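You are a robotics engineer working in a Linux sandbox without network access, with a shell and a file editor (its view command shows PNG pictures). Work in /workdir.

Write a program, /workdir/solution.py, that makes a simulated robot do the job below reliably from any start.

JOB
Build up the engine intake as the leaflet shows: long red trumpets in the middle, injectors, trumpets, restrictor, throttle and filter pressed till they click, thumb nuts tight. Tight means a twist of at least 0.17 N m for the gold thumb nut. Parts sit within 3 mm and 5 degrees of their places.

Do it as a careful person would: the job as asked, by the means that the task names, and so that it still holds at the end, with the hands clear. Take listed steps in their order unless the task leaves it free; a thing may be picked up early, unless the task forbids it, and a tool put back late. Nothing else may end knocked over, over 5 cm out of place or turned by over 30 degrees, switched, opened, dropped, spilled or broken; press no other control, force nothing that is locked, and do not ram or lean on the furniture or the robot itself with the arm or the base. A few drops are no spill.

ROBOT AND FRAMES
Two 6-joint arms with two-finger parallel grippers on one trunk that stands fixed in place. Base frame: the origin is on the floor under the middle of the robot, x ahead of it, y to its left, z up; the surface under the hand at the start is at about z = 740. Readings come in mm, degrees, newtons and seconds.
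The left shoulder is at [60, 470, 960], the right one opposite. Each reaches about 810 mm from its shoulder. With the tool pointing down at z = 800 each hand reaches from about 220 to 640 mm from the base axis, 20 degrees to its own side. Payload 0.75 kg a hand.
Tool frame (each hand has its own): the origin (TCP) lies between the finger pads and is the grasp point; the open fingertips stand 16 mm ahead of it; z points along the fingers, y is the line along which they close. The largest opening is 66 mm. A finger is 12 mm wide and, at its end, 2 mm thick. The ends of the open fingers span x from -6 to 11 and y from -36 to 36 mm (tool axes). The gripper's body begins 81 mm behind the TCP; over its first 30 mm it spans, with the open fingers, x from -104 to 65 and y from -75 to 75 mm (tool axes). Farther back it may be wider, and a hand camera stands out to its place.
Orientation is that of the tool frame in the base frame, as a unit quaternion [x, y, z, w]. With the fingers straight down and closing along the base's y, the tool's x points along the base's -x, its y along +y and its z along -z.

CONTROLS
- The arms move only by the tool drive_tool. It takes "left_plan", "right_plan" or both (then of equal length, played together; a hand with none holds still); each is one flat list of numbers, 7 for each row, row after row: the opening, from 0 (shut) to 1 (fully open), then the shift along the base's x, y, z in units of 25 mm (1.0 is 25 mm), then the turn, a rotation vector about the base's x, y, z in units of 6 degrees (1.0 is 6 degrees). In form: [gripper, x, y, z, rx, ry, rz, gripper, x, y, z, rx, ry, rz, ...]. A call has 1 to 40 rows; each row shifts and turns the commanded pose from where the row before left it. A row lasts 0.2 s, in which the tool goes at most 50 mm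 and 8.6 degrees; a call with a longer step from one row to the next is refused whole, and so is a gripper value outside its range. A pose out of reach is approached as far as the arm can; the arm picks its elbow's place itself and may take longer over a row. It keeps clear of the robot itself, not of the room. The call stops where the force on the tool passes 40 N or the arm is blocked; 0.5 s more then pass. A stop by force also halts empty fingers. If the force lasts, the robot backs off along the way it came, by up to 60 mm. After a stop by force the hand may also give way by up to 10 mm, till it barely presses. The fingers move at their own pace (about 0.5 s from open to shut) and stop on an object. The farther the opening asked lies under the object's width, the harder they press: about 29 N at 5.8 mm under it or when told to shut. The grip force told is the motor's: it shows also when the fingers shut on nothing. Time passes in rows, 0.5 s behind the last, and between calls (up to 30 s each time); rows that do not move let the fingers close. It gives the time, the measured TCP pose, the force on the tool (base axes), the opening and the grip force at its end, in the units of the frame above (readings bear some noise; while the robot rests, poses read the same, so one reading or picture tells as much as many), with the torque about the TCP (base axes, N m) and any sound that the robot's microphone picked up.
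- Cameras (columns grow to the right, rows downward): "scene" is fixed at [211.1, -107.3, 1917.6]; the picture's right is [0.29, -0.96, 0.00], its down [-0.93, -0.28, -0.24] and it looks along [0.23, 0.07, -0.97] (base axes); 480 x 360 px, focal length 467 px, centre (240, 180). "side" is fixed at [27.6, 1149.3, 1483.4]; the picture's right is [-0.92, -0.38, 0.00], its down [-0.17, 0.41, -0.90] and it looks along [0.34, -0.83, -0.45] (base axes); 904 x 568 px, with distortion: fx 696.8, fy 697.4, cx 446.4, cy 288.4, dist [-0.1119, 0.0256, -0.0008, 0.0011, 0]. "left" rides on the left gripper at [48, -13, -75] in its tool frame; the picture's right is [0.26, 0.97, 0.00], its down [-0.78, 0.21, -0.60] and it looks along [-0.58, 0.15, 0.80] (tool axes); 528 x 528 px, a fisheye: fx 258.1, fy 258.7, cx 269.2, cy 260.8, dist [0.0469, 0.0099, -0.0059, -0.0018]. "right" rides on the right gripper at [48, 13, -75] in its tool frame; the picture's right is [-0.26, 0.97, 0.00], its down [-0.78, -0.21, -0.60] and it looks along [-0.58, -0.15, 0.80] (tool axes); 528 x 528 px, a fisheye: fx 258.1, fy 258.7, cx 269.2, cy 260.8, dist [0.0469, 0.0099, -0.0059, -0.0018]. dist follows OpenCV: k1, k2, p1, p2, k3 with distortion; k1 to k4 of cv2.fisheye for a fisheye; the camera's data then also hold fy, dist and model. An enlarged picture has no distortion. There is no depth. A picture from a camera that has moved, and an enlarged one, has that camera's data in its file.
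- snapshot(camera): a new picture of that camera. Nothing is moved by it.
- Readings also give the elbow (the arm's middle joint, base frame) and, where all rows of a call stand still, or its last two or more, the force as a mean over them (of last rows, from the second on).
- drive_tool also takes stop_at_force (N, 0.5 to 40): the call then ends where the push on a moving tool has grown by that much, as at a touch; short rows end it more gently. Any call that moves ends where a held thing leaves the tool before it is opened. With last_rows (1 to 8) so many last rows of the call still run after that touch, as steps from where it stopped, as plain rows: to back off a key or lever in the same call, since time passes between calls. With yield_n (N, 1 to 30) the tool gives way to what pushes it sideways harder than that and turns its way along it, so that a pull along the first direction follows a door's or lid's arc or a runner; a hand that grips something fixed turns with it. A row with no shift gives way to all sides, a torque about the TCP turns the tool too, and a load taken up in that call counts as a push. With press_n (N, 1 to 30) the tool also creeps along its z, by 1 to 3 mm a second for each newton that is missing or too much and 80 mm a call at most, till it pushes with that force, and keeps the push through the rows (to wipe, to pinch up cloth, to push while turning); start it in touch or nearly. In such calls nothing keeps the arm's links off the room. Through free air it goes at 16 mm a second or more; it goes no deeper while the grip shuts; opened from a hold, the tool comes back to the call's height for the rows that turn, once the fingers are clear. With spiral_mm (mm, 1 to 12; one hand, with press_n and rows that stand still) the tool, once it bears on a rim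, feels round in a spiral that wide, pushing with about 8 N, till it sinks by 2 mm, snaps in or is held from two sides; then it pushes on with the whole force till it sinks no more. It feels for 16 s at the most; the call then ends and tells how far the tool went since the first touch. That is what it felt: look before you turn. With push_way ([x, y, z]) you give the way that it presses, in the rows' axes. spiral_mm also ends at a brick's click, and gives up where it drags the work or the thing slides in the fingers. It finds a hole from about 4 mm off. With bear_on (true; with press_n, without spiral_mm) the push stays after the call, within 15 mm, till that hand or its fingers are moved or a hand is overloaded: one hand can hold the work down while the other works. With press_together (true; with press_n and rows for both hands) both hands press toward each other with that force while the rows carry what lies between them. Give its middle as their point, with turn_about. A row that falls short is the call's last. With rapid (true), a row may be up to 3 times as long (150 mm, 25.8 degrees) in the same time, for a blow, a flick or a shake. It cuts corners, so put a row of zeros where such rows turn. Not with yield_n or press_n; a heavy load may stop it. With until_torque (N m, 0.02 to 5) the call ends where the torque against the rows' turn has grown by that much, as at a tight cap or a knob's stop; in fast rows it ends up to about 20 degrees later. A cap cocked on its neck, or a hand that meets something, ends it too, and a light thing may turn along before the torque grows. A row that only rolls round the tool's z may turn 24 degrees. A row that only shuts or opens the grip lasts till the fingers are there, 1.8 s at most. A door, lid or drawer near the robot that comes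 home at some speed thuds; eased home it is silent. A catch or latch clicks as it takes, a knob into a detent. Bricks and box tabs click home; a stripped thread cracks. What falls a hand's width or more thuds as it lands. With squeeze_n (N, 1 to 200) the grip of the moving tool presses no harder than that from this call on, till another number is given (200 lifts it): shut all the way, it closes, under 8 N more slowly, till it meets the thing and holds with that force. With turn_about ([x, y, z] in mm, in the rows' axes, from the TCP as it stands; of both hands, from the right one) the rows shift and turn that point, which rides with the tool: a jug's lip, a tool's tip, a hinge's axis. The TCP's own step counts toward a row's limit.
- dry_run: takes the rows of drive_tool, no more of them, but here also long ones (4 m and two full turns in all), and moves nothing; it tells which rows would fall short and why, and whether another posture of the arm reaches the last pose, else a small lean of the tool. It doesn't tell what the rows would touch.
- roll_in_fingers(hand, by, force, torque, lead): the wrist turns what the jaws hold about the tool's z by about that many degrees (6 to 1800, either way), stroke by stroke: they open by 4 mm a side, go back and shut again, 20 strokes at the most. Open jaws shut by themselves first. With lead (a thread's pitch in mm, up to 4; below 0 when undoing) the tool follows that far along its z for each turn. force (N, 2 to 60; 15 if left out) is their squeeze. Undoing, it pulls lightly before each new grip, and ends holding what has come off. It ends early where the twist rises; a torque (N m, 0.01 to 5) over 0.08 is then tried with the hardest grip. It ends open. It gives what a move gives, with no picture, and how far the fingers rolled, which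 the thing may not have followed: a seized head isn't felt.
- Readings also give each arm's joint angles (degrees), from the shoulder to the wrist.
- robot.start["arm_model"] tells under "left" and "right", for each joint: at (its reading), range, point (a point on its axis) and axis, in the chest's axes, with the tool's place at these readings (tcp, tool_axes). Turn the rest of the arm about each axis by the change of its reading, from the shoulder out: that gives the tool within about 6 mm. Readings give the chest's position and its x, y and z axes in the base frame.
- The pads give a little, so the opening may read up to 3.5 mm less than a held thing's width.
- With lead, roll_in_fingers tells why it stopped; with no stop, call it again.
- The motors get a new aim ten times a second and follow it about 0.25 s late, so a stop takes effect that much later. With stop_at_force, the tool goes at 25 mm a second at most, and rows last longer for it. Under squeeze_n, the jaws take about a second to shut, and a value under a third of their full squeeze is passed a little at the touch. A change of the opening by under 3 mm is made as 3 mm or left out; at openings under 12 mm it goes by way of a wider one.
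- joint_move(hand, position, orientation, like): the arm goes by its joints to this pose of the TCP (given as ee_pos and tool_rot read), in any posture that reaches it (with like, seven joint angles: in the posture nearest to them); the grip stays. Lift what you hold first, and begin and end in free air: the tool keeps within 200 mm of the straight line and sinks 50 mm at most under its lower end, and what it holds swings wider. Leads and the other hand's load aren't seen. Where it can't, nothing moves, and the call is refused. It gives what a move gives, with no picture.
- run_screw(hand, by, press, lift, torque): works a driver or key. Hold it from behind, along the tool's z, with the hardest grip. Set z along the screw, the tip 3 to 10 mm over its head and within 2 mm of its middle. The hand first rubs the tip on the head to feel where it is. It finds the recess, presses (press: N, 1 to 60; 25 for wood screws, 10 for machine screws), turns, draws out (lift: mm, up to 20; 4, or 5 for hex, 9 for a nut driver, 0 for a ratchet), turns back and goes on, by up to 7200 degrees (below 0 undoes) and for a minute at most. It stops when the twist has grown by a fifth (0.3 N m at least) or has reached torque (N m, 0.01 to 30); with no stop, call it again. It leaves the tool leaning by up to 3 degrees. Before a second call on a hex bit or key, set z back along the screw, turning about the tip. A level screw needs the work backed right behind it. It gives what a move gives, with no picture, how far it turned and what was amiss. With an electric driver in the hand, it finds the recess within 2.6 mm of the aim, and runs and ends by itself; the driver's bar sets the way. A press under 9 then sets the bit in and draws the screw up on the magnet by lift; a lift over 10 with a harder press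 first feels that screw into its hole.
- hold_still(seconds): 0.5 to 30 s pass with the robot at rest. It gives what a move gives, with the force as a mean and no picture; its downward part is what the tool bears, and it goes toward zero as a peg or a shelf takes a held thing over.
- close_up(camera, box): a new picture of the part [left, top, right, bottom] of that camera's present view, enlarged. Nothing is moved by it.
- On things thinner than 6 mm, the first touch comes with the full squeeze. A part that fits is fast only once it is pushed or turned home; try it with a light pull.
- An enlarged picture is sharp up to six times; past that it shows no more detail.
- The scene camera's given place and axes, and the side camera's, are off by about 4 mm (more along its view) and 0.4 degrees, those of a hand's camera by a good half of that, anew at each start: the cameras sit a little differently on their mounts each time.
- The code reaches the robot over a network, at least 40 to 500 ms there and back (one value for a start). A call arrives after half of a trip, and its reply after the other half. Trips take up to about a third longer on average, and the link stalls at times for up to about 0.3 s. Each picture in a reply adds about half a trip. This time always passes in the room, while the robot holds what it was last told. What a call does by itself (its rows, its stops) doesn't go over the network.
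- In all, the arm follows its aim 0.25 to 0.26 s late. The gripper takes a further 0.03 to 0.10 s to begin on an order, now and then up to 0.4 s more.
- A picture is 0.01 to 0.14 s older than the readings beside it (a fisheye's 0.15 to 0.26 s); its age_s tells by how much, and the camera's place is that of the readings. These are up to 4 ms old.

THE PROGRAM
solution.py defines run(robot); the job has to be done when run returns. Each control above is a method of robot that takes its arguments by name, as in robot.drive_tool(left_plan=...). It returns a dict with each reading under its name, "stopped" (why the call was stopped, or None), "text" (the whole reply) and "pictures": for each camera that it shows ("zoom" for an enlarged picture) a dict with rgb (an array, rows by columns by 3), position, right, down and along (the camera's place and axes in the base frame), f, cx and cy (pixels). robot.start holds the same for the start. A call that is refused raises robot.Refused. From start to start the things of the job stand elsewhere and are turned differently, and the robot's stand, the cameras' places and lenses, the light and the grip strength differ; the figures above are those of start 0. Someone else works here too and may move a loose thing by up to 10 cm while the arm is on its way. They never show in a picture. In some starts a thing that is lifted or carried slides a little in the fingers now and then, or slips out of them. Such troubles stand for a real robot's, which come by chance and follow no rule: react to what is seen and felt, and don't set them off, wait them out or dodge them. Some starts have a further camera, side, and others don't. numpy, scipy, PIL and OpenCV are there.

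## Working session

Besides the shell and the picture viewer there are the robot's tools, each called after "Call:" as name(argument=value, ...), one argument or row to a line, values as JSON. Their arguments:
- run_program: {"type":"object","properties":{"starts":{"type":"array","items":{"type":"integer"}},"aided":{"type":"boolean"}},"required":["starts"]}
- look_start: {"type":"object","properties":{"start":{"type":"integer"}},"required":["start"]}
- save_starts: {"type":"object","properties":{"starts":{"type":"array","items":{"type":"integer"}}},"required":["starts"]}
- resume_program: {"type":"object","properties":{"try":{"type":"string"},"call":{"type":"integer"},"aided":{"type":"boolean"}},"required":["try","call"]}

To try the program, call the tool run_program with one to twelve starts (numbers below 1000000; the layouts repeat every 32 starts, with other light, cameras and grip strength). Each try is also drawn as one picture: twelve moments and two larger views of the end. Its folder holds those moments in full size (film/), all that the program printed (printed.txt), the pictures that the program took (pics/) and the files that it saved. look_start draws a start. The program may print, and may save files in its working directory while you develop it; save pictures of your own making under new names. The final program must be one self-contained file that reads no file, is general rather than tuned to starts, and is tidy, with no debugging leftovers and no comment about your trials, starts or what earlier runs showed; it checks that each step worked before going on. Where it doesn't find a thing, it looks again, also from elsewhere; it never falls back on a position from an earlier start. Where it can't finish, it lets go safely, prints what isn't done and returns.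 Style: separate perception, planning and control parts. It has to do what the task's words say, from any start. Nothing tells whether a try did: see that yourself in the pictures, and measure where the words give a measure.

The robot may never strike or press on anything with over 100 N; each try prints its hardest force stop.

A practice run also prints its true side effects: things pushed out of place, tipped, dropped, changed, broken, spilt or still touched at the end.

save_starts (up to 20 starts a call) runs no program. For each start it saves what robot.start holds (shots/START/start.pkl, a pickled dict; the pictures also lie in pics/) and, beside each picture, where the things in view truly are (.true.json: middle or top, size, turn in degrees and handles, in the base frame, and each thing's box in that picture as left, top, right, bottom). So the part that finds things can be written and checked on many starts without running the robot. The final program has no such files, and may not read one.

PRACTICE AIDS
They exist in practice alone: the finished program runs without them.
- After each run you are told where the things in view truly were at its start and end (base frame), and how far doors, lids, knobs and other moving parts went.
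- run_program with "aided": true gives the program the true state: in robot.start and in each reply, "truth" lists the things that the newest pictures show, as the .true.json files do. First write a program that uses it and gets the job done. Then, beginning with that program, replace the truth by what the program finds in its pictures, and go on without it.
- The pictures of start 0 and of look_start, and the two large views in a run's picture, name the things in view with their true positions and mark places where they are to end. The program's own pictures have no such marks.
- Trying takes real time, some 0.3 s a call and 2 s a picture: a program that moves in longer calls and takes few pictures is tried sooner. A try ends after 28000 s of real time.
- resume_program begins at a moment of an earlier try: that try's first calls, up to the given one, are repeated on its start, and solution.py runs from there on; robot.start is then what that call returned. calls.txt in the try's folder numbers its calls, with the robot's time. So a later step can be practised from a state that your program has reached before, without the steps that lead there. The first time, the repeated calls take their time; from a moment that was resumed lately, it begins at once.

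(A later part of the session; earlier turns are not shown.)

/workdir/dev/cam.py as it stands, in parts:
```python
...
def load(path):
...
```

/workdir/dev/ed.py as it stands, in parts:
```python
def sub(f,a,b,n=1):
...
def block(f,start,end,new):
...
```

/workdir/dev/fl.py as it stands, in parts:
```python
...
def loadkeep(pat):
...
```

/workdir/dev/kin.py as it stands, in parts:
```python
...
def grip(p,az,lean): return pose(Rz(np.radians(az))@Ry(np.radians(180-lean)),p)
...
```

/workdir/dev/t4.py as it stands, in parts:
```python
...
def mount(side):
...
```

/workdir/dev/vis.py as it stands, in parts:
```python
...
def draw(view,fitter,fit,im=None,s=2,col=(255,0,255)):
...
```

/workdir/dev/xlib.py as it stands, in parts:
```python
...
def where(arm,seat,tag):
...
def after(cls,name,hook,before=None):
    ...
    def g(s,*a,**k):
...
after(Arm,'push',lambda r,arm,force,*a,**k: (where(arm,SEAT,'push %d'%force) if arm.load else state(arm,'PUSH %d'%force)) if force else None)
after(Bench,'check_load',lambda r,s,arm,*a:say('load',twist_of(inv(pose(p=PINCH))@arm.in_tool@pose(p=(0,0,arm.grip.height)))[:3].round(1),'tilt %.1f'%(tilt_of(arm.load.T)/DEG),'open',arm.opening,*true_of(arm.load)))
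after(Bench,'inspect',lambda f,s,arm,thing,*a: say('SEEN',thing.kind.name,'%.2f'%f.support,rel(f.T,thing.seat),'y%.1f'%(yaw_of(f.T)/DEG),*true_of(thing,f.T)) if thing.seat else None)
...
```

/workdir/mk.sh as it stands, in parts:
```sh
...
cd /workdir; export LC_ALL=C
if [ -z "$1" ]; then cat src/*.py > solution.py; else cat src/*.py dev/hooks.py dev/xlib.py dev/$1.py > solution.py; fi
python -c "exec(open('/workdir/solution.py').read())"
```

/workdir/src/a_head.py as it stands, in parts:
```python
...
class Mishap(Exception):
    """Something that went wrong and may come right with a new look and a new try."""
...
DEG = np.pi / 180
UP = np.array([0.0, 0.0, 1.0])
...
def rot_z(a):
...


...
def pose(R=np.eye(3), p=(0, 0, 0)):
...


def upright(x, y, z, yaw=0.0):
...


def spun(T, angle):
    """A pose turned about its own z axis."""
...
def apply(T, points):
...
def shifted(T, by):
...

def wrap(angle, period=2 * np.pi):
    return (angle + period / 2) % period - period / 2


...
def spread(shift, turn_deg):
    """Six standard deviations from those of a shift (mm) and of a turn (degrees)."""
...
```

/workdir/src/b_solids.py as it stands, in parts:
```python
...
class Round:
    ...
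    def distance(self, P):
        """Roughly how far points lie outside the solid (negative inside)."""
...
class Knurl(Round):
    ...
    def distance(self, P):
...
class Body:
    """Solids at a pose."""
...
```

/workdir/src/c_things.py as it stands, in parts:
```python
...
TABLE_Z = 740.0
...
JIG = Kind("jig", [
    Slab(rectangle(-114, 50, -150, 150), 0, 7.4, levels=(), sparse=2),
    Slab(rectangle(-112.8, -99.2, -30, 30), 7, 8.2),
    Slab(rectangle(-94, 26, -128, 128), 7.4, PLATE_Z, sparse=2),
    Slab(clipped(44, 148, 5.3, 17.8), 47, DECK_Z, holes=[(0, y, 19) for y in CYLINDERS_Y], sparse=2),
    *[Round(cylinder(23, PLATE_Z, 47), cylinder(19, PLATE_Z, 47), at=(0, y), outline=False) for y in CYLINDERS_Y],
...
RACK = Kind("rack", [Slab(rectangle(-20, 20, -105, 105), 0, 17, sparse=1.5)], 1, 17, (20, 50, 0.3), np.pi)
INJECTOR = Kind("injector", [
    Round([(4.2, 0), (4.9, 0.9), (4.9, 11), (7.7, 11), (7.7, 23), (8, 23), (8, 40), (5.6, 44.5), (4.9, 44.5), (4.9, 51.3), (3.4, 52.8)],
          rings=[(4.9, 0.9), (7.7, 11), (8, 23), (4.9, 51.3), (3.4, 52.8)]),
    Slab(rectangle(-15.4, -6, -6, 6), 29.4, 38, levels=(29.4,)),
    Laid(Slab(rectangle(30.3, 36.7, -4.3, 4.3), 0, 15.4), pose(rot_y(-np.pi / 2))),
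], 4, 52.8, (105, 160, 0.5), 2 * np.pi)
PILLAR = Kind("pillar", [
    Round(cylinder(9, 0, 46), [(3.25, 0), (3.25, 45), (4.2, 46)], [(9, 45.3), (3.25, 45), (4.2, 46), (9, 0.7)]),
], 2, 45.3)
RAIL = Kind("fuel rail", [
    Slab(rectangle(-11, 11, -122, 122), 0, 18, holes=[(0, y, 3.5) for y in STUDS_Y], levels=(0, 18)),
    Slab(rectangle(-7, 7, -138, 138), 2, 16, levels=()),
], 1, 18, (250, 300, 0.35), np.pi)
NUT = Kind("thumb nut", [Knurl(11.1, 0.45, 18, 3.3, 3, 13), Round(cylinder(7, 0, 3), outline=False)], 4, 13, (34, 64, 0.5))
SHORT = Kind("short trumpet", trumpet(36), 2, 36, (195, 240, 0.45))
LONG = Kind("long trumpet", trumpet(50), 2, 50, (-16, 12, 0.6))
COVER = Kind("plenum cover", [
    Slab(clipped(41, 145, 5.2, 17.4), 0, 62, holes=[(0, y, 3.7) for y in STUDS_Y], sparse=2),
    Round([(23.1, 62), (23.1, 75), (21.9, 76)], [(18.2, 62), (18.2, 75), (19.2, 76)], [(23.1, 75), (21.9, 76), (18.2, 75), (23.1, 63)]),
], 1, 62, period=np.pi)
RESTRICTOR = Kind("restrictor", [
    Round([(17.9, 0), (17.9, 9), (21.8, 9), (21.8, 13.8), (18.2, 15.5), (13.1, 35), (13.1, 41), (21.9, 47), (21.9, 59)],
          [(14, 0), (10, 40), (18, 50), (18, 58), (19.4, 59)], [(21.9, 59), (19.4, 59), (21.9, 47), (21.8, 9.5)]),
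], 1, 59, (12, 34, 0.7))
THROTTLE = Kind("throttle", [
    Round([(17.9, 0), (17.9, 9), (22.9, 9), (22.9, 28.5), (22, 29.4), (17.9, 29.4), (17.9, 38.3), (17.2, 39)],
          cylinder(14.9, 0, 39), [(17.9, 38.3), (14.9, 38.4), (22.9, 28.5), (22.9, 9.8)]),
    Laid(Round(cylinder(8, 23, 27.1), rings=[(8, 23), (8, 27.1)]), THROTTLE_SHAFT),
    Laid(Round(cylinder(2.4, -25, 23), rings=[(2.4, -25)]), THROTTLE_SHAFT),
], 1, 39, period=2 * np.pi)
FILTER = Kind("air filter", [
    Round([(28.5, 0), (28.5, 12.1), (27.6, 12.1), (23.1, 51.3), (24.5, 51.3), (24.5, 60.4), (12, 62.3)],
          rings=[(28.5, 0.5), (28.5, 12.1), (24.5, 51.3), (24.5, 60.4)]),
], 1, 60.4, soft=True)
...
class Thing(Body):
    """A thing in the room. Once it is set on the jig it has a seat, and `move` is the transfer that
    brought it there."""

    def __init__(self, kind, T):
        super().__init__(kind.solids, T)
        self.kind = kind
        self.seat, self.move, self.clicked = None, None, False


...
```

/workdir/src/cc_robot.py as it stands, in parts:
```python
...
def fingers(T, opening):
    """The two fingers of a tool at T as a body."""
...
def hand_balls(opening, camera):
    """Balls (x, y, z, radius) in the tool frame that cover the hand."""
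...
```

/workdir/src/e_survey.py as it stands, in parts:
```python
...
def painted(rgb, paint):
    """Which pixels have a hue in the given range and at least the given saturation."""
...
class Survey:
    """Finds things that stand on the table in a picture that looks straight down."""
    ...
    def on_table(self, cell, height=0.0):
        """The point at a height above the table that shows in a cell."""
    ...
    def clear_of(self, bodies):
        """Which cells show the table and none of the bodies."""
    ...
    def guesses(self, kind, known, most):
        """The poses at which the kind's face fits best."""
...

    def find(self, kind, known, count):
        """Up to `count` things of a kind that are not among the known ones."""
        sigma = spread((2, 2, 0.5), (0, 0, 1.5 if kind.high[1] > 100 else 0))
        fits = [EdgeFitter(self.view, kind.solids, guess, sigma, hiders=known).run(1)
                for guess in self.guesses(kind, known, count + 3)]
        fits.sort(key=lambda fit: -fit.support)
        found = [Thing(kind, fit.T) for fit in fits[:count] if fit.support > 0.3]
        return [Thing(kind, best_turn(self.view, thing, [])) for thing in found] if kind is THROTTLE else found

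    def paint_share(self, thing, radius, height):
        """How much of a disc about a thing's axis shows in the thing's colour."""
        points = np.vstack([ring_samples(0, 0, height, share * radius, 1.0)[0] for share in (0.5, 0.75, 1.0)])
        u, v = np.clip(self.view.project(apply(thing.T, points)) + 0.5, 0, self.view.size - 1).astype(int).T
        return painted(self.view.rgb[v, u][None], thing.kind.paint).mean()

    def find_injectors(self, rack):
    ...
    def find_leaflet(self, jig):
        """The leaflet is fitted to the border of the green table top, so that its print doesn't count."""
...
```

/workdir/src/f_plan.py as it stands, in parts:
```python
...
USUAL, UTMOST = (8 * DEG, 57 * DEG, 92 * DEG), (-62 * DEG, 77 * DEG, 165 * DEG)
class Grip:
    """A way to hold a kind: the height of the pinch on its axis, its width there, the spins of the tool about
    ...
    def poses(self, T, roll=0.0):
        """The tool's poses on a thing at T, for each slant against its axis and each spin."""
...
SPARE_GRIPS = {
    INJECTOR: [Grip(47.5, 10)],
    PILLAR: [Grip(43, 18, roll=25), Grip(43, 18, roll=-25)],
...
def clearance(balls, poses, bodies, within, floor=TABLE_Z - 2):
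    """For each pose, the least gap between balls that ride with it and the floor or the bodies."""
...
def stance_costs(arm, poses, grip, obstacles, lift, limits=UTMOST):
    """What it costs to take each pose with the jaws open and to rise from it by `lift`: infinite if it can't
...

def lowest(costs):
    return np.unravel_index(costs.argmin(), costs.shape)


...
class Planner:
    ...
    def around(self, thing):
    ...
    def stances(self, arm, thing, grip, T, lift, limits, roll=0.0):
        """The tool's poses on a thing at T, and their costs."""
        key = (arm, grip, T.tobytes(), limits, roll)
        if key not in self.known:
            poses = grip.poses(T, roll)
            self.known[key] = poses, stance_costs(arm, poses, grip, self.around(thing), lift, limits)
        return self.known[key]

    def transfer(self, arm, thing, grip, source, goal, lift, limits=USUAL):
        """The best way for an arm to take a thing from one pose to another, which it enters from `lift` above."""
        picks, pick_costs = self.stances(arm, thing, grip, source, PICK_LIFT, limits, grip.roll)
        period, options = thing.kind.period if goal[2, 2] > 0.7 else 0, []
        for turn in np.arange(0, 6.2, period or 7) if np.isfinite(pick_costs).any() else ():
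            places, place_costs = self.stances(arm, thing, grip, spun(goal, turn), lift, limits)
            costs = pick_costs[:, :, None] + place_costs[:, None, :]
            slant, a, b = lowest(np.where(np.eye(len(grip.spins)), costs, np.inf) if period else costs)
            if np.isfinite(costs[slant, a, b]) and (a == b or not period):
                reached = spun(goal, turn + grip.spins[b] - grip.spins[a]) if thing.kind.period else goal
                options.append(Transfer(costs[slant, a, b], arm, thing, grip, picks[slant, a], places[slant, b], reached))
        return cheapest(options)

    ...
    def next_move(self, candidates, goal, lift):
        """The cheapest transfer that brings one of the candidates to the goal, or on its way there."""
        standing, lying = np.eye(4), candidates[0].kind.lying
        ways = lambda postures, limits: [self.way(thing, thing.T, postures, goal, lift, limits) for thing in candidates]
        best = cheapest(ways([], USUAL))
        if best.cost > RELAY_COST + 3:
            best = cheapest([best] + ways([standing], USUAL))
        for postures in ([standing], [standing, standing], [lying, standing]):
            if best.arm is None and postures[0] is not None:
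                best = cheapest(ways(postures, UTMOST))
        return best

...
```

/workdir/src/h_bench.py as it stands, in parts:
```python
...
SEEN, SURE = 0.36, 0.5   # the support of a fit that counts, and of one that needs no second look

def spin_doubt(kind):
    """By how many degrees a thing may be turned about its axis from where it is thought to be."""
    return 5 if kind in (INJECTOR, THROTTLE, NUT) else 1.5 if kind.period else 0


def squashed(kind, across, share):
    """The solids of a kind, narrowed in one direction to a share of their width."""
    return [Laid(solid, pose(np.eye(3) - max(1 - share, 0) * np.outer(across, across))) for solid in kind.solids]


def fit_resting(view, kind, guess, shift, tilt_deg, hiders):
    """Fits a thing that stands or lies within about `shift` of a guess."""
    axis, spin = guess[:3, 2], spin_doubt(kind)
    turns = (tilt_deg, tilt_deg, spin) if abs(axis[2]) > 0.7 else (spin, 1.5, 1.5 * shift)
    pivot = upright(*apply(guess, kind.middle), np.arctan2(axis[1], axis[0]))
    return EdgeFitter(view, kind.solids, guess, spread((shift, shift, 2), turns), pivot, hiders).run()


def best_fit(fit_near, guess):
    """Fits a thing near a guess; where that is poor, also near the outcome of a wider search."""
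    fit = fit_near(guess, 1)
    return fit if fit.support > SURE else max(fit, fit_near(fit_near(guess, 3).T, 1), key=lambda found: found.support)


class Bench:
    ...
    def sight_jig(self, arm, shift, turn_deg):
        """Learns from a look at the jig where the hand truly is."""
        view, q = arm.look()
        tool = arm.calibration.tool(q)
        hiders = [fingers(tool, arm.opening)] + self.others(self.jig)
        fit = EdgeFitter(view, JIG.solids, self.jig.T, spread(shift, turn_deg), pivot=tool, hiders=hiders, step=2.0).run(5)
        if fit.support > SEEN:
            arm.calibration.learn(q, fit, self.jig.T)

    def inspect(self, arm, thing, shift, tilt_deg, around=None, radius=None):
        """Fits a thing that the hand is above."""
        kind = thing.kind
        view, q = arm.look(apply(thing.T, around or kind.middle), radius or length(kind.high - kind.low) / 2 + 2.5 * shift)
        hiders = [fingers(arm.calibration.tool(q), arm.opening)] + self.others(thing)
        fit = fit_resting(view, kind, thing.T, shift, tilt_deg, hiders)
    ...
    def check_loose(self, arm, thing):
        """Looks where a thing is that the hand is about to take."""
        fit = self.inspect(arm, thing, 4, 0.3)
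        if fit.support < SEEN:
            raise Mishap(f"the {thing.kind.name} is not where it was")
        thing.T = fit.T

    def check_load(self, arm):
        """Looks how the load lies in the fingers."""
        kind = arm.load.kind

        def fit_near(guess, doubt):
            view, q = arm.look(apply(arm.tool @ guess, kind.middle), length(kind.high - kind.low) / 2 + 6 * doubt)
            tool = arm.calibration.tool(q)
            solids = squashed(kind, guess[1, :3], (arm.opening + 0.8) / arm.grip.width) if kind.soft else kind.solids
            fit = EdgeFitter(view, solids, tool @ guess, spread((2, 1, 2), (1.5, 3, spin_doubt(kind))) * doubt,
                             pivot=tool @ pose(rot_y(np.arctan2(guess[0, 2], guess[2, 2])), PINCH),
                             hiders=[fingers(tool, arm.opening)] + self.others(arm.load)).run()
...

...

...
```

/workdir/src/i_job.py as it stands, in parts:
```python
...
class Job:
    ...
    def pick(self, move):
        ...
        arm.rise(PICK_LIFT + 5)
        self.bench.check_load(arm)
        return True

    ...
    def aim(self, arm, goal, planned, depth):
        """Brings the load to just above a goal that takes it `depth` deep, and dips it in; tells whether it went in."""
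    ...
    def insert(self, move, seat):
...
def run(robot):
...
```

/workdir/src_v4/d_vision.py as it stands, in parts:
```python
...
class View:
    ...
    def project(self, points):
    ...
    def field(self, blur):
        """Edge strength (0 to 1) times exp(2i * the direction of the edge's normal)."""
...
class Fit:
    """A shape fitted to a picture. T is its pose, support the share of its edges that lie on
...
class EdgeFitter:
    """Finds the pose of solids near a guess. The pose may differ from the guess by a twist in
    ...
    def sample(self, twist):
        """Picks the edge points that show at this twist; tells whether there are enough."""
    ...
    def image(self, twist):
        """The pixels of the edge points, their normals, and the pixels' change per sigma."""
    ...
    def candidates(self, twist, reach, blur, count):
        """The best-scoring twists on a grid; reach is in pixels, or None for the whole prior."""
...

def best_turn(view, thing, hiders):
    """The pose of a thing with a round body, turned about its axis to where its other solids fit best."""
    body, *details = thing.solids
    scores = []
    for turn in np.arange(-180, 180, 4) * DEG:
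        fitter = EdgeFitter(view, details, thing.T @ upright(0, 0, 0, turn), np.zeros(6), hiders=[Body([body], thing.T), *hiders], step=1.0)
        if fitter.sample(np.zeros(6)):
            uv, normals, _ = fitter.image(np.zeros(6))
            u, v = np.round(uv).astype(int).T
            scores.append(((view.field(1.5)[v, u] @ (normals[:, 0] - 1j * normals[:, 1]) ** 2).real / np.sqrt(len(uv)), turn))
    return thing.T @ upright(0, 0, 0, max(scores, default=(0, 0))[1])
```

View /workdir/tmp/a.png

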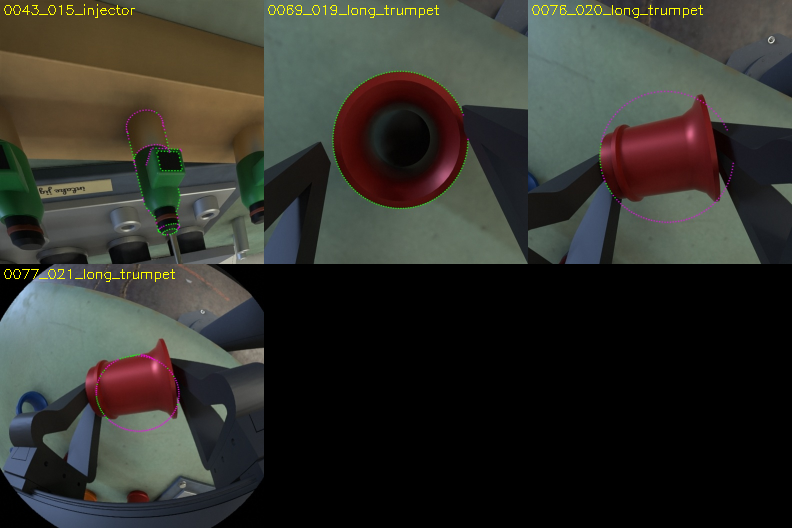

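```bash
cd /workdir && cat > tmp/e.py <<'EOF'
import sys; sys.path.insert(0,'dev')
from ed import *
sub('f_plan.py','Grip(47.5, 10)','Grip(52, 12)')
sub('f_plan.py','''def lowest(costs):''','''def fouls(arm, poses, grip, body):
    """At which poses the hand touches the thing that it is to grip, on its way down or beside the pinch."""
    gap = lambda opening, rise: clearance(hand_balls(opening, arm.mount[:3, 3]), shifted(poses, rise * UP), [body], 3.0, 0)
    return (gap(grip.width + 3, 0) < 0) | (np.min([gap(grip.opening, rise) for rise in range(0, 60, 8)], 0) < 2)


def lowest(costs):''')
sub('f_plan.py','''            self.known[key] = poses, stance_costs(arm, poses, grip, self.around(thing), lift, limits)
''','''            costs = stance_costs(arm, poses, grip, self.around(thing), lift, limits)
            fine = np.isfinite(costs)
            if limits is UTMOST and not grip.roll and fine.any():
                costs[fine] += np.where(fouls(arm, poses[fine], grip, Body(thing.solids, T)), np.inf, 0)
            self.known[key] = poses, costs
''')
sub('h_bench.py','''    def check_load(self, arm):
        """Looks how the load lies in the fingers."""''','''    def find_load(self, arm):
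        """Looks how the load lies in the fingers; tells whether it shows there."""''')
sub('h_bench.py','''        if fit.support < SEEN:
            raise Mishap(f"the {kind.name} doesn't show in the fingers")
        arm.in_tool, arm.load.T = fit.T, arm.tool @ fit.T
''','''        if fit.support > SEEN:
            arm.in_tool, arm.load.T = fit.T, arm.tool @ fit.T
        return fit.support > SEEN

    def check_load(self, arm):
        if not self.find_load(arm):
            raise Mishap(f"the {arm.load.kind.name} doesn't show in the fingers")
''')
sub('i_job.py','''            self.bench.check_load(arm)
            if self.aim(arm, shifted(goal, shift), planned, depth):''','''            self.bench.find_load(arm)
            if self.aim(arm, shifted(goal, shift), planned, depth):''')
s=open('dev/xlib.py').read().replace("after(Bench,'check_load'","after(Bench,'find_load'"); open('dev/xlib.py','w').write(s)
EOF
python tmp/e.py; cd dev; cat > s3.py <<'EOF'
from fl import *
def postures(kind):
    return [np.eye(4),kind.flipped]+[pose(rot_z(y))@kind.lying for y in np.arange(0,360,30)*DEG]
for r in sys.argv[1:]:
    v=loadkeep(r+'/keep/*plan'); S=Survey(v); jig=S.find(JIG,[],1)[0]; known=[jig,S.find_leaflet(jig)]
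    for k in (RAIL,RACK,COVER): known+=S.find(k,known,1)
    print(r)
    for kind in (SHORT,LONG,RESTRICTOR,NUT,FILTER,THROTTLE,PILLAR):
        sigma=spread((2,2,.5),0)
        print(' ',kind.name,[('%.2f'%EdgeFitter(v,kind.solids,g,sigma,hiders=known).run(1).support,*g[:2,3].round().astype(int).tolist()) for g in S.guesses(kind,known,kind.count+2)])
EOF
ls ../runs/029_start12/keep; python s3.py 030_start32 030_start35 030_start41 029_start12 029_start13 029_start14
```

```text
0020_plan.pkl
0020_plan.png
030_start32
  short trumpet [('0.87', 345, -265), ('0.18', 439, -393)]
  long trumpet [('0.28', 521, -263), ('0.24', 380, -172), ('0.26', 523, -353), ('0.20', 339, -177)]
  restrictor [('0.47', 349, -387), ('0.10', 619, 548)]
  thumb nut [('0.79', 308, 159), ('0.77', 329, 106), ('0.23', 382, 178), ('0.29', 378, 236)]
  air filter [('0.34', 340, -261), ('0.24', 344, -381), ('0.26', 511, -258)]
  throttle [('0.32', 536, -267), ('0.48', 355, -394), ('0.25', 341, -264)]
  pillar [('0.57', 575, 222), ('0.24', 303, 152), ('0.24', 323, 101), ('0.24', 412, -322)]
030_start35
  short trumpet [('0.80', 411, -418), ('0.56', 442, -169)]
  long trumpet [('0.49', 312, -143), ('0.37', 516, -182)]
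  restrictor [('0.48', 636, -214), ('0.08', 604, -209)]
  thumb nut [('0.79', 419, 198), ('0.81', 324, 174), ('0.87', 373, 155), ('0.82', 612, 224), ('0.33', 584, -328)]
  air filter [('0.33', 405, -413), ('0.38', 434, -169), ('0.37', 310, -143)]
  throttle [('0.36', 648, -215), ('0.28', 326, -143), ('0.30', 538, -182)]
  pillar [('0.36', 409, 191), ('0.66', 617, 201), ('0.23', 316, 169), ('0.20', 365, 149)]
030_start41
  short trumpet [('0.87', 460, -213), ('0.39', 454, -482)]
  long trumpet [('0.30', 423, -323), ('0.16', 536, -231), ('0.23', 504, -456)]
  restrictor [('0.23', 640, -285), ('0.16', 610, -314), ('0.12', 606, -282)]
  thumb nut [('0.75', 295, 186), ('0.80', 342, 120), ('0.83', 602, 155), ('0.73', 395, 213)]
  air filter [('0.32', 451, -211), ('0.27', 443, -476), ('0.29', 417, -320)]
  throttle [('0.34', 442, -327), ('0.33', 463, -489), ('0.27', 454, -213)]
  pillar [('0.38', 288, 174), ('0.38', 386, 200), ('0.51', 544, 186), ('0.25', 585, 143)]
029_start12
  short trumpet [('0.90', 477, -204), ('0.87', 455, -400)]
  long trumpet [('0.85', 374, -270), ('0.90', 555, -208)]
  restrictor [('0.70', 648, -178), ('0.46', 552, -210), ('0.43', 371, -271)]
  thumb nut [('0.78', 351, 163), ('0.84', 472, 198), ('0.83', 411, 179), ('0.79', 521, 187), ('0.31', 705, -307), ('0.28', 700, -324)]
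  air filter [('0.37', 372, -268), ('0.36', 553, -207), ('0.33', 471, -202)]
  throttle [('0.35', 555, -209), ('0.34', 374, -270), ('0.33', 473, -204)]
  pillar [('0.52', 576, 180), ('0.19', 644, -177), ('0.58', 665, 250), ('0.25', 347, 155)]
029_start13
  short trumpet [('0.74', 407, -360), ('0.80', 398, -152), ('0.19', 420, -316)]
  long trumpet [('0.81', 504, -121), ('0.81', 392, -260)]
  restrictor [('0.74', 585, -183)]
  thumb nut [('0.85', 313, 247), ('0.80', 409, 181), ('0.85', 623, 261), ('0.84', 354, 296), ('0.37', 681, -204), ('0.30', 665, -212)]
  air filter [('0.33', 394, -257), ('0.31', 412, -349), ('0.37', 505, -119)]
  throttle [('0.35', 392, -261), ('0.39', 504, -120), ('0.28', 409, -354)]
  pillar [('0.48', 618, 206), ('0.46', 528, 238), ('0.25', 322, 244), ('0.33', 415, 179)]
029_start14
  short trumpet [('0.95', 400, -136), ('0.83', 487, -357)]
  long trumpet [('0.89', 351, -268), ('0.89', 504, -156)]
  restrictor [('0.68', 597, -122), ('0.44', 348, -265), ('0.38', 499, -156)]
  thumb nut [('0.82', 384, 271), ('0.82', 641, 285), ('0.81', 478, 227), ('0.79', 421, 209), ('0.36', 592, -240)]
  air filter [('0.32', 394, -136), ('0.39', 351, -266), ('0.39', 502, -156)]
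  throttle [('0.36', 504, -156), ('0.39', 350, -267), ('0.34', 396, -136)]
  pillar [('0.55', 559, 251), ('0.56', 613, 231), ('0.21', 378, 259), ('0.25', 627, 273)]
```

```bash
cd /workdir && python - <<'EOF'
import cv2,glob,numpy as np
a=[cv2.imread(f) for f in sorted(glob.glob('runs/030_start*/keep/*plan.png'))]
print([x.shape for x in a])
im=np.vstack([a[0][200:740,400:1400],a[2][180:740,330:1330]])
cv2.imwrite('tmp/a.png',(255*(im/255.)**0.7).astype(np.uint8))
EOF
```

```text
[(838, 1610, 3), (834, 1586, 3), (850, 1616, 3)]
```

View /workdir/tmp/a.png

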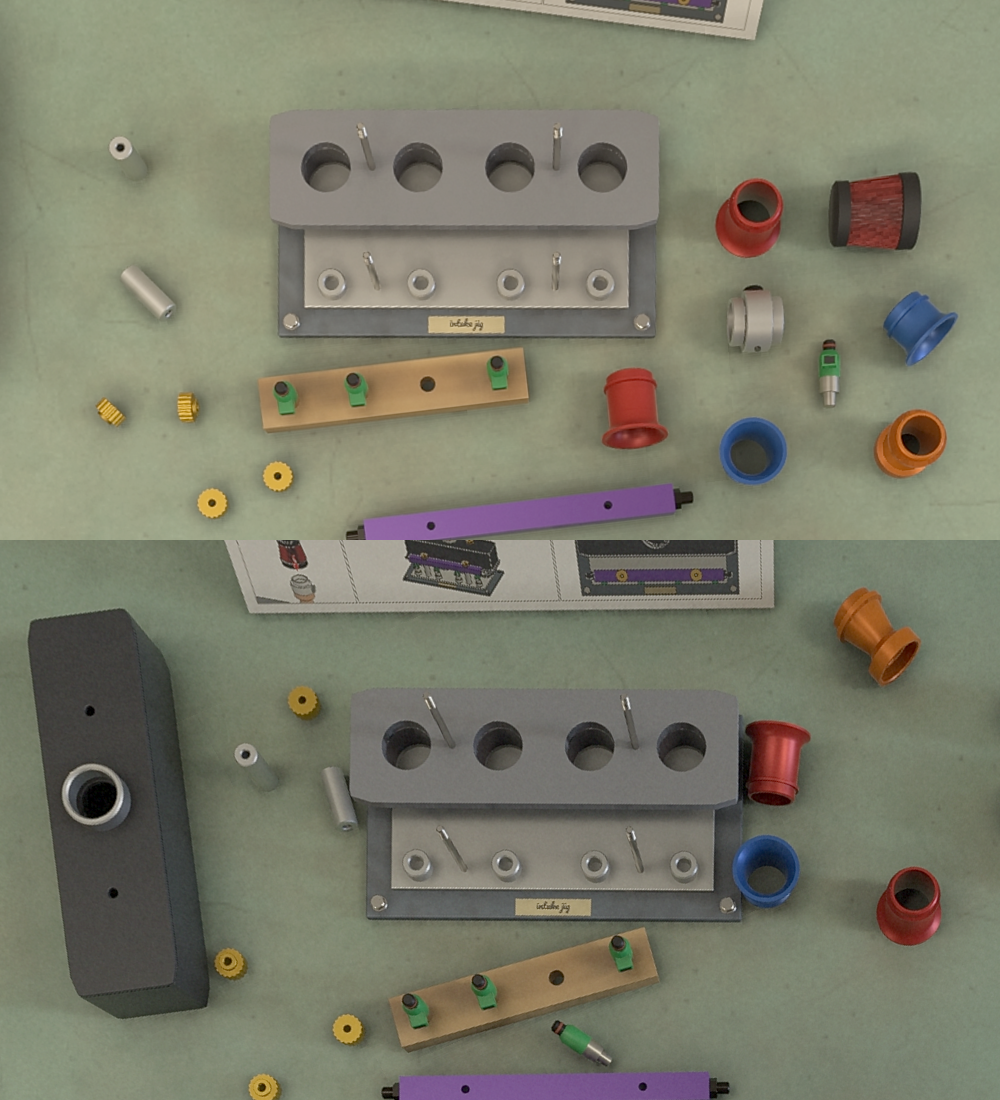

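```bash
cd /workdir && cat > tmp/e.py <<'EOF'
import sys; sys.path.insert(0,'dev')
from ed import *
sub('c_things.py','''    """A thing in the room. Once it is set on the jig it has a seat, and `move` is the transfer that
    brought it there."""

    def __init__(self, kind, T):
        super().__init__(kind.solids, T)
        self.kind = kind
        self.seat, self.move, self.clicked = None, None, False
''','''    """A thing in the room. One that is astray may have fallen and hasn't been seen from close by since.
    Once it is set on the jig it has a seat, and `move` is the transfer that brought it there."""

    def __init__(self, kind, T, astray=False):
        super().__init__(kind.solids, T)
        self.kind, self.astray = kind, astray
        self.seat, self.move, self.clicked = None, None, False

    @property
    def middle(self):
        return apply(self.T, self.kind.middle)
''')
sub('a_head.py','''def wrap(angle''','''def standing(T):
    """Whether the z axis of a pose points more or less up."""
    return T[2, 2] > 0.7


def wrap(angle''')
s=open('src/f_plan.py').read()
for n in ('goal','posture'): s=s.replace('%s[2, 2] > 0.7'%n,'standing(%s)'%n)
s=s.replace('standing, lying = np.eye(4), candidates[0].kind.lying','erect, lying = np.eye(4), candidates[0].kind.lying').replace('ways([standing], USUAL)','ways([erect], USUAL)').replace('([standing], [standing, standing], [lying, standing])','([erect], [erect, erect], [lying, erect])')
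open('src/f_plan.py','w').write(s)
sub('i_job.py','goal[2, 2] > 0.7','standing(goal)')
block('d_vision.py','def best_turn(',None,'''def best_turn(view, thing, hiders):
    """The pose of a thing with a round body, turned about its axis to where its other solids fit best."""
    body, *details = thing.solids
    scores = []
    for turn in np.arange(-180, 180, 4) * DEG:
        fitter = EdgeFitter(view, details, spun(thing.T, turn), np.zeros(6), hiders=[Body([body], thing.T), *hiders], step=1.0)
        if fitter.sample(np.zeros(6)):
            uv, normals, _ = fitter.image(np.zeros(6))
            u, v = np.round(uv).astype(int).T
            scores.append(((view.field(1.5)[v, u] @ (normals[:, 0] - 1j * normals[:, 1]) ** 2).real / np.sqrt(len(uv)), turn))
    return spun(thing.T, max(scores, default=(0, 0))[1])


def spin_doubt(kind):
    """By how many degrees a thing may be turned about its axis from where it is thought to be."""
    return 5 if kind in (INJECTOR, THROTTLE, NUT) else 1.5 if kind.period else 0


def best(*fits):
    return max(fits, key=lambda fit: fit.support)


def fit_resting(view, kind, guess, shift, tilt_deg, hiders, any_spin=False, tries=4):
    """Fits a thing that stands or lies within about `shift` (x, y, z) of a guess."""
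    def fit(solids, T, spin):
        turns = (tilt_deg, tilt_deg, spin) if abs(T[2, 2]) > 0.7 else (spin, tilt_deg, 2.5 * shift[0])
        pivot = upright(*apply(T, kind.middle), np.arctan2(T[1, 2], T[0, 2]))
        return EdgeFitter(view, solids, T, spread(shift, turns), pivot, hiders).run(tries)

    if any_spin and kind in (INJECTOR, THROTTLE):
        guess = best_turn(view, Thing(kind, fit(kind.solids[:1], guess, 0).T), hiders)
    return fit(kind.solids, guess, spin_doubt(kind))
''')
block('h_bench.py','def spin_doubt','def squashed','')
block('h_bench.py','def fit_resting','def best_fit','')
block('e_survey.py','    def find(self','    def paint_share','''    def ground(self, cell, known):
        """The height above the table of what would show in a cell."""
        heights = np.arange(200.0, 0, -1)
        ray = np.array([self.on_table(cell, height) for height in heights])
        return max(heights[np.min([body.distance(ray, 1.0) for body in known], 0) < 0], default=0.0)

    def patches(self, kind, known):
        """Where a thing would rest that accounts for a patch of its colour or, if it has none, of any but the table's."""
        shown = self.greenness[::2, ::2] < 0.6 if kind.paint is None else painted(self.colours, kind.paint)
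        beneath = () if kind.paint is None else (JIG, RACK) if kind is INJECTOR else (JIG,)
        shown = np.uint8(shown) & self.clear_of([thing for thing in known if thing.kind not in beneath])
        _, _, sizes, middles = cv2.connectedComponentsWithStats(cv2.morphologyEx(shown, cv2.MORPH_OPEN, np.ones((3, 3), np.uint8)))
        shares = sizes[1:, cv2.CC_STAT_AREA] * 1.6 ** 2 / (2 * kind.high[0] * kind.height)
        for k in [k for k in np.argsort(np.abs(np.log(shares))) if 0.2 < shares[k] < 4][:4]:
            level = self.ground(middles[k + 1], known)
            yield shifted(pose(p=self.on_table(middles[k + 1], level + min(kind.height / 2, kind.high[0]))), 0) * 1, level

    def find(self, kind, known, count):
        """Up to `count` standing things of a kind that are not among the known ones."""
        sigma = spread((2, 2, 0.5), (0, 0, 1.5 if kind.high[1] > 100 else 0))
        fits = [EdgeFitter(self.view, kind.solids, guess, sigma, hiders=known).run(1)
                for guess in self.guesses(kind, known, count + 3)]
        fits.sort(key=lambda fit: -fit.support)
        found = [Thing(kind, fit.T) for fit in fits[:count] if fit.support > 0.3]
        return [Thing(kind, best_turn(self.view, thing, [])) for thing in found] if kind is THROTTLE else found

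''')
sub('e_survey.py','''            yield shifted(pose(p=self.on_table(middles[k + 1], level + min(kind.height / 2, kind.high[0]))), 0) * 1, level
''','''            yield np.r_[self.on_table(middles[k + 1], level + min(kind.height / 2, kind.high[0]))[:2], TABLE_Z + level]
''')
EOF
python tmp/e.py; cd dev; cat > s4.py <<'EOF'
from fl import *
def postures(kind):
    return [np.eye(4),kind.flipped]+[pose(rot_z(y))@kind.lying for y in np.arange(0,360,30)*DEG]
for r in sys.argv[1:]:
    v=loadkeep(r+'/keep/*plan'); S=Survey(v); jig=S.find(JIG,[],1)[0]; known=[jig,S.find_leaflet(jig)]
    for k in (RAIL,RACK,COVER): known+=S.find(k,known,1)
    known+=S.find_injectors(known[3]); print(r,len(known)-5); im=cv2.resize(v.rgb,None,fx=2,fy=2,interpolation=cv2.INTER_CUBIC)
    for kind in (INJECTOR,SHORT,LONG,RESTRICTOR,NUT,FILTER,THROTTLE,PILLAR):
        new=[]
        for p in S.patches(kind,known):
            t0=time.time(); fits=[fit_resting(v,kind,pose(p=p)@P,(4,4,1),1,known,True,1) for P in postures(kind)]
            b=best(*fits); L=sorted(fits[2:],key=lambda f:-f.support); rev=[f for f in L if f.T[:3,2]@L[0].T[:3,2]<0][0]
            print(' ',kind.name[:6],p.round(),'up %.2f/%d flip %.2f/%d lie %.2f/%d rev %.2f'%(fits[0].support,fits[0].count,fits[1].support,fits[1].count,L[0].support,L[0].count,rev.support),'%.0fs'%(time.time()-t0)); new.append(b)
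        for b in sorted(new,key=lambda f:-f.support)[:kind.count-sum(t.kind is kind for t in known)]:
            if b.support>0.3:
                F=EdgeFitter(v,kind.solids,b.T,np.ones(6),hiders=known); F.sample(np.zeros(6)); draw(v,F,Fit(b.T),im); known.append(Thing(kind,b.T))
    cv2.imwrite('../tmp/%s.png'%r,im[...,::-1])
EOF
python s4.py 030_start32 030_start35 > ../tmp/f.txt & python s4.py 030_start41; wait; cat ../tmp/f.txt
```

```text
030_start41 3
  inject [335. -61. 740.] up 0.29/71 flip 0.35/79 lie 0.32/90 rev 0.29 6s
  short  [ 467. -211.  740.] up 0.87/73 flip 0.35/79 lie 0.35/96 rev 0.16 1s
  short  [ 459. -486.  740.] up 0.35/73 flip 0.77/80 lie 0.36/90 rev 0.25 1s
  long t [ 548. -219.  740.] up 0.27/69 flip 0.25/82 lie 0.76/90 rev 0.40 1s
  long t [ 425. -321.  740.] up 0.34/79 flip 0.30/92 lie 0.27/90 rev 0.18 1s
  long t [ 533. -464.  740.] up 0.17/79 flip 0.17/84 lie 0.29/101 rev 0.23 1s
  long t [ 500. -465.  740.] up 0.18/79 flip 0.24/74 lie 0.29/82 rev 0.26 1s
  restri [ 649. -297.  740.] up 0.20/135 flip 0.20/98 lie 0.74/157 rev 0.41 1s
  thumb  [296. 187. 740.] up 0.75/48 flip 0.87/37 lie 0.33/47 rev 0.30 0s
  thumb  [343. 120. 740.] up 0.82/49 flip 0.80/37 lie 0.28/50 rev 0.27 0s
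  thumb  [395. 214. 740.] up 0.73/47 flip 0.87/35 lie 0.35/47 rev 0.35 0s
  thumb  [603. 155. 740.] up 0.83/45 flip 0.81/34 lie 0.37/51 rev 0.24 0s
  air fi [ 517. -465.  740.] up 0.17/160 flip 0.15/174 lie 0.60/176 rev 0.23 2s
  air fi [ 585. -445.  740.] up 0.17/165 flip 0.18/176 lie 0.18/151 rev 0.17 2s
  air fi [519. 121. 740.] up 0.05/132 flip 0.08/130 lie 0.13/118 rev 0.11 1s
  thrott [ 589. -447.  740.] up 0.20/196 flip 0.28/146 lie 0.59/137 rev 0.56 17s
  thrott [523. 124. 740.] up 0.17/156 flip 0.21/91 lie 0.20/96 rev 0.19 14s
  pillar [527. 128. 740.] up 0.13/79 flip 0.16/56 lie 0.45/50 rev 0.44 1s
  pillar [560. 200. 740.] up 0.17/79 flip 0.22/54 lie 0.14/49 rev 0.13 1s
  pillar [321. -80. 740.] up 0.07/82 flip 0.16/64 lie 0.39/46 rev 0.33 1s
030_start32 3
  short  [ 446. -398.  740.] up 0.18/73 flip 0.18/87 lie 0.26/79 rev 0.20 1s
  short  [ 350. -269.  740.] up 0.89/68 flip 0.47/98 lie 0.23/102 rev 0.13 1s
  long t [ 379. -173.  740.] up 0.27/75 flip 0.24/96 lie 0.67/89 rev 0.32 1s
  long t [ 524. -263.  740.] up 0.27/78 flip 0.70/92 lie 0.29/104 rev 0.23 1s
  long t [ 517. -363.  740.] up 0.21/79 flip 0.16/89 lie 0.32/84 rev 0.30 1s
  long t [ 549. -365.  740.] up 0.14/80 flip 0.20/84 lie 0.34/102 rev 0.29 1s
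  restri [ 353. -391.  740.] up 0.48/146 flip 0.72/116 lie 0.22/177 rev 0.20 1s
  thumb  [381. 242. 740.] up 0.28/49 flip 0.31/37 lie 0.54/54 rev 0.31 0s
  thumb  [385. 180. 740.] up 0.29/49 flip 0.20/37 lie 0.51/32 rev 0.48 0s
  thumb  [330. 108. 740.] up 0.79/51 flip 0.74/39 lie 0.32/53 rev 0.28 0s
  thumb  [308. 160. 740.] up 0.79/50 flip 0.74/38 lie 0.32/51 rev 0.30 0s
  air fi [ 532. -363.  740.] up 0.20/168 flip 0.16/180 lie 0.53/179 rev 0.30 1s
  air fi [ 443. -395.  740.] up 0.19/176 flip 0.18/178 lie 0.16/165 rev 0.14 2s
  air fi [ 449. -269.  740.] up 0.14/173 flip 0.15/178 lie 0.18/172 rev 0.15 2s
  air fi [470. 206. 740.] up 0.11/176 flip 0.10/179 lie 0.11/165 rev 0.08 1s
  thrott [ 451. -271.  740.] up 0.20/210 flip 0.22/163 lie 0.55/147 rev 0.54 16s
  thrott [ 446. -398.  740.] up 0.25/220 flip 0.30/158 lie 0.29/147 rev 0.25 15s
  thrott [473. 208. 740.] up 0.20/191 flip 0.18/133 lie 0.22/156 rev 0.22 16s
  pillar [476. 211. 740.] up 0.26/83 flip 0.33/60 lie 0.34/71 rev 0.29 1s
  pillar [ 449. -401.  740.] up 0.36/82 flip 0.46/60 lie 0.46/56 rev 0.33 1s
  pillar [590. 232. 740.] up 0.13/80 flip 0.20/58 lie 0.17/50 rev 0.14 1s
  pillar [ 398. -331.  740.] up 0.18/84 flip 0.16/62 lie 0.27/52 rev 0.20 1s
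030_start35 4
  short  [ 417. -422.  740.] up 0.82/72 flip 0.38/90 lie 0.34/97 rev 0.18 1s
  short  [ 445. -169.  740.] up 0.56/72 flip 0.71/92 lie 0.27/98 rev 0.23 1s
  long t [ 525. -182.  740.] up 0.29/78 flip 0.75/91 lie 0.33/105 rev 0.20 1s
  long t [ 315. -142.  740.] up 0.51/71 flip 0.65/94 lie 0.32/91 rev 0.29 1s
  restri [ 640. -213.  740.] up 0.48/139 flip 0.67/115 lie 0.25/164 rev 0.22 1s
  thumb  [ 586. -332.  740.] up 0.31/47 flip 0.37/37 lie 0.44/34 rev 0.35 0s
  thumb  [375. 157. 740.] up 0.87/49 flip 0.81/37 lie 0.26/44 rev 0.23 0s
  thumb  [324. 176. 740.] up 0.81/49 flip 0.78/37 lie 0.28/51 rev 0.25 0s
  thumb  [420. 199. 740.] up 0.80/49 flip 0.84/37 lie 0.34/54 rev 0.28 0s
  air fi [ 484. -302.  740.] up 0.75/174 flip 0.33/179 lie 0.23/193 rev 0.19 2s
  air fi [ 564. -328.  740.] up 0.24/174 flip 0.26/178 lie 0.21/164 rev 0.19 2s
  air fi [568. 275. 740.] up 0.11/166 flip 0.10/176 lie 0.12/176 rev 0.11 2s
  thrott [ 568. -329.  740.] up 0.68/204 flip 0.61/132 lie 0.37/140 rev 0.32 16s
  thrott [571. 278. 740.] up 0.15/199 flip 0.20/121 lie 0.26/116 rev 0.24 16s
  pillar [575. 281. 740.] up 0.08/80 flip 0.08/58 lie 0.35/70 rev 0.32 1s
  pillar [633. 209. 740.] up 0.16/80 flip 0.16/58 lie 0.31/50 rev 0.25 1s
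```

```bash
cd /workdir/dev; cat > s5.py <<'EOF'
from fl import *
def postures(kind):
    return [pose(rot_z(y))@kind.lying for y in np.arange(0,360,30)*DEG]
ims=[]
for r,kind,p in (('030_start32',SHORT,(446,-398)),('030_start32',PILLAR,(476,211)),('030_start32',INJECTOR,(412,-330)),('030_start41',INJECTOR,(335,-61)),('030_start41',PILLAR,(527,128)),('030_start35',PILLAR,(575,281))):
    v=loadkeep(r+'/keep/*plan'); P0=pose(p=(*p,740)); c=v.project(np.array([*p,750.]))
    for tries in (1,4):
        b=best(*[fit_resting(v,kind,P0@P,(4,4,1),1,[],True,tries) for P in postures(kind)])
        F=EdgeFitter(v,kind.solids,b.T,np.ones(6)); F.sample(np.zeros(6)); im=draw(v,F,Fit(b.T),None,4)
        ims.append(cv2.getRectSubPix(im,(320,320),tuple(map(float,c*4)))); print(kind.name,tries,'%.2f'%b.support,b.count,b.T[:3,3],b.T[:3,2])
    if kind is INJECTOR:
        u,w=c.astype(int); h=cv2.cvtColor(v.rgb[w-14:w+14:4,u-12:u+12:4].astype(np.float32)/255,cv2.COLOR_RGB2HSV); print(h[...,0].round(),h[...,1])
cv2.imwrite('../tmp/a.png',np.vstack([np.hstack(ims[k:k+4]) for k in range(0,len(ims),4)])[...,::-1])
EOF
python s5.py
```

```text
short trumpet 1 0.56 79 [ 459.24 -384.19  759.12] [-0.74 -0.64  0.19]
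short trumpet 4 0.57 79 [ 459.03 -383.91  759.09] [-0.74 -0.65  0.19]
pillar 1 0.37 53 [462.76 191.28 749.  ] [0.67 0.74 0.  ]
pillar 4 0.42 53 [458.32 194.26 748.97] [ 0.71  0.71 -0.  ]
injector 1 0.44 94 [ 384.63 -331.35  747.89] [1.   0.03 0.01]
injector 4 0.44 94 [ 384.64 -331.17  747.89] [1.   0.02 0.01]
[[ 57. 111. 110.  73.  86. 124.]
 [ 57. 112. 106.  60.  72. 124.]
 [ 60. 114. 120. 120. 123. 128.]
 [ 60. 114. 121. 122. 122. 129.]
 [ 60. 114. 119. 118. 121. 129.]
 [ 57.  90.  53.  44.  47.  90.]
 [ 57.  50.  37.  38.  38.  40.]] [[0.28 0.65 0.57 0.25 0.38 0.47]
 [0.3  0.6  0.5  0.19 0.28 0.48]
 [0.31 0.61 0.46 0.52 0.59 0.56]
 [0.3  0.58 0.6  0.59 0.55 0.56]
 [0.28 0.6  0.59 0.54 0.52 0.54]
 [0.3  0.42 0.27 0.23 0.2  0.06]
 [0.3  0.31 0.29 0.23 0.22 0.02]]
injector 1 0.32 90 [346.23 -43.12 747.95] [-0.47 -0.88 -0.  ]
injector 4 0.36 94 [317.5  -87.32 747.94] [ 0.55  0.83 -0.  ]
[[ 26. 106. 108.  85.  84.  88.]
 [111. 130. 129. 127. 104.  92.]
 [117. 122. 129. 131. 132. 126.]
 [120. 120. 123. 127. 131. 133.]
 [125. 123. 121. 127. 126. 131.]
 [ 85. 123. 124. 123. 127. 125.]
 [ 69.  73. 115. 123. 128. 126.]] [[0.68 0.34 0.33 0.23 0.19 0.2 ]
 [0.27 0.62 0.64 0.59 0.31 0.22]
 [0.38 0.46 0.6  0.66 0.65 0.43]
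 [0.52 0.52 0.48 0.56 0.64 0.65]
 [0.61 0.52 0.57 0.57 0.55 0.57]
 [0.27 0.61 0.6  0.58 0.59 0.56]
 [0.25 0.26 0.5  0.67 0.62 0.6 ]]
pillar 1 0.45 50 [502.72 120.71 748.93] [0.96 0.29 0.  ]
pillar 4 0.46 50 [502.52 120.92 748.87] [0.96 0.28 0.  ]
pillar 1 0.46 50 [549.43 277.16 748.82] [ 1.   -0.04  0.  ]
pillar 4 0.46 50 [549.43 277.16 748.82] [ 1.   -0.04  0.  ]
```

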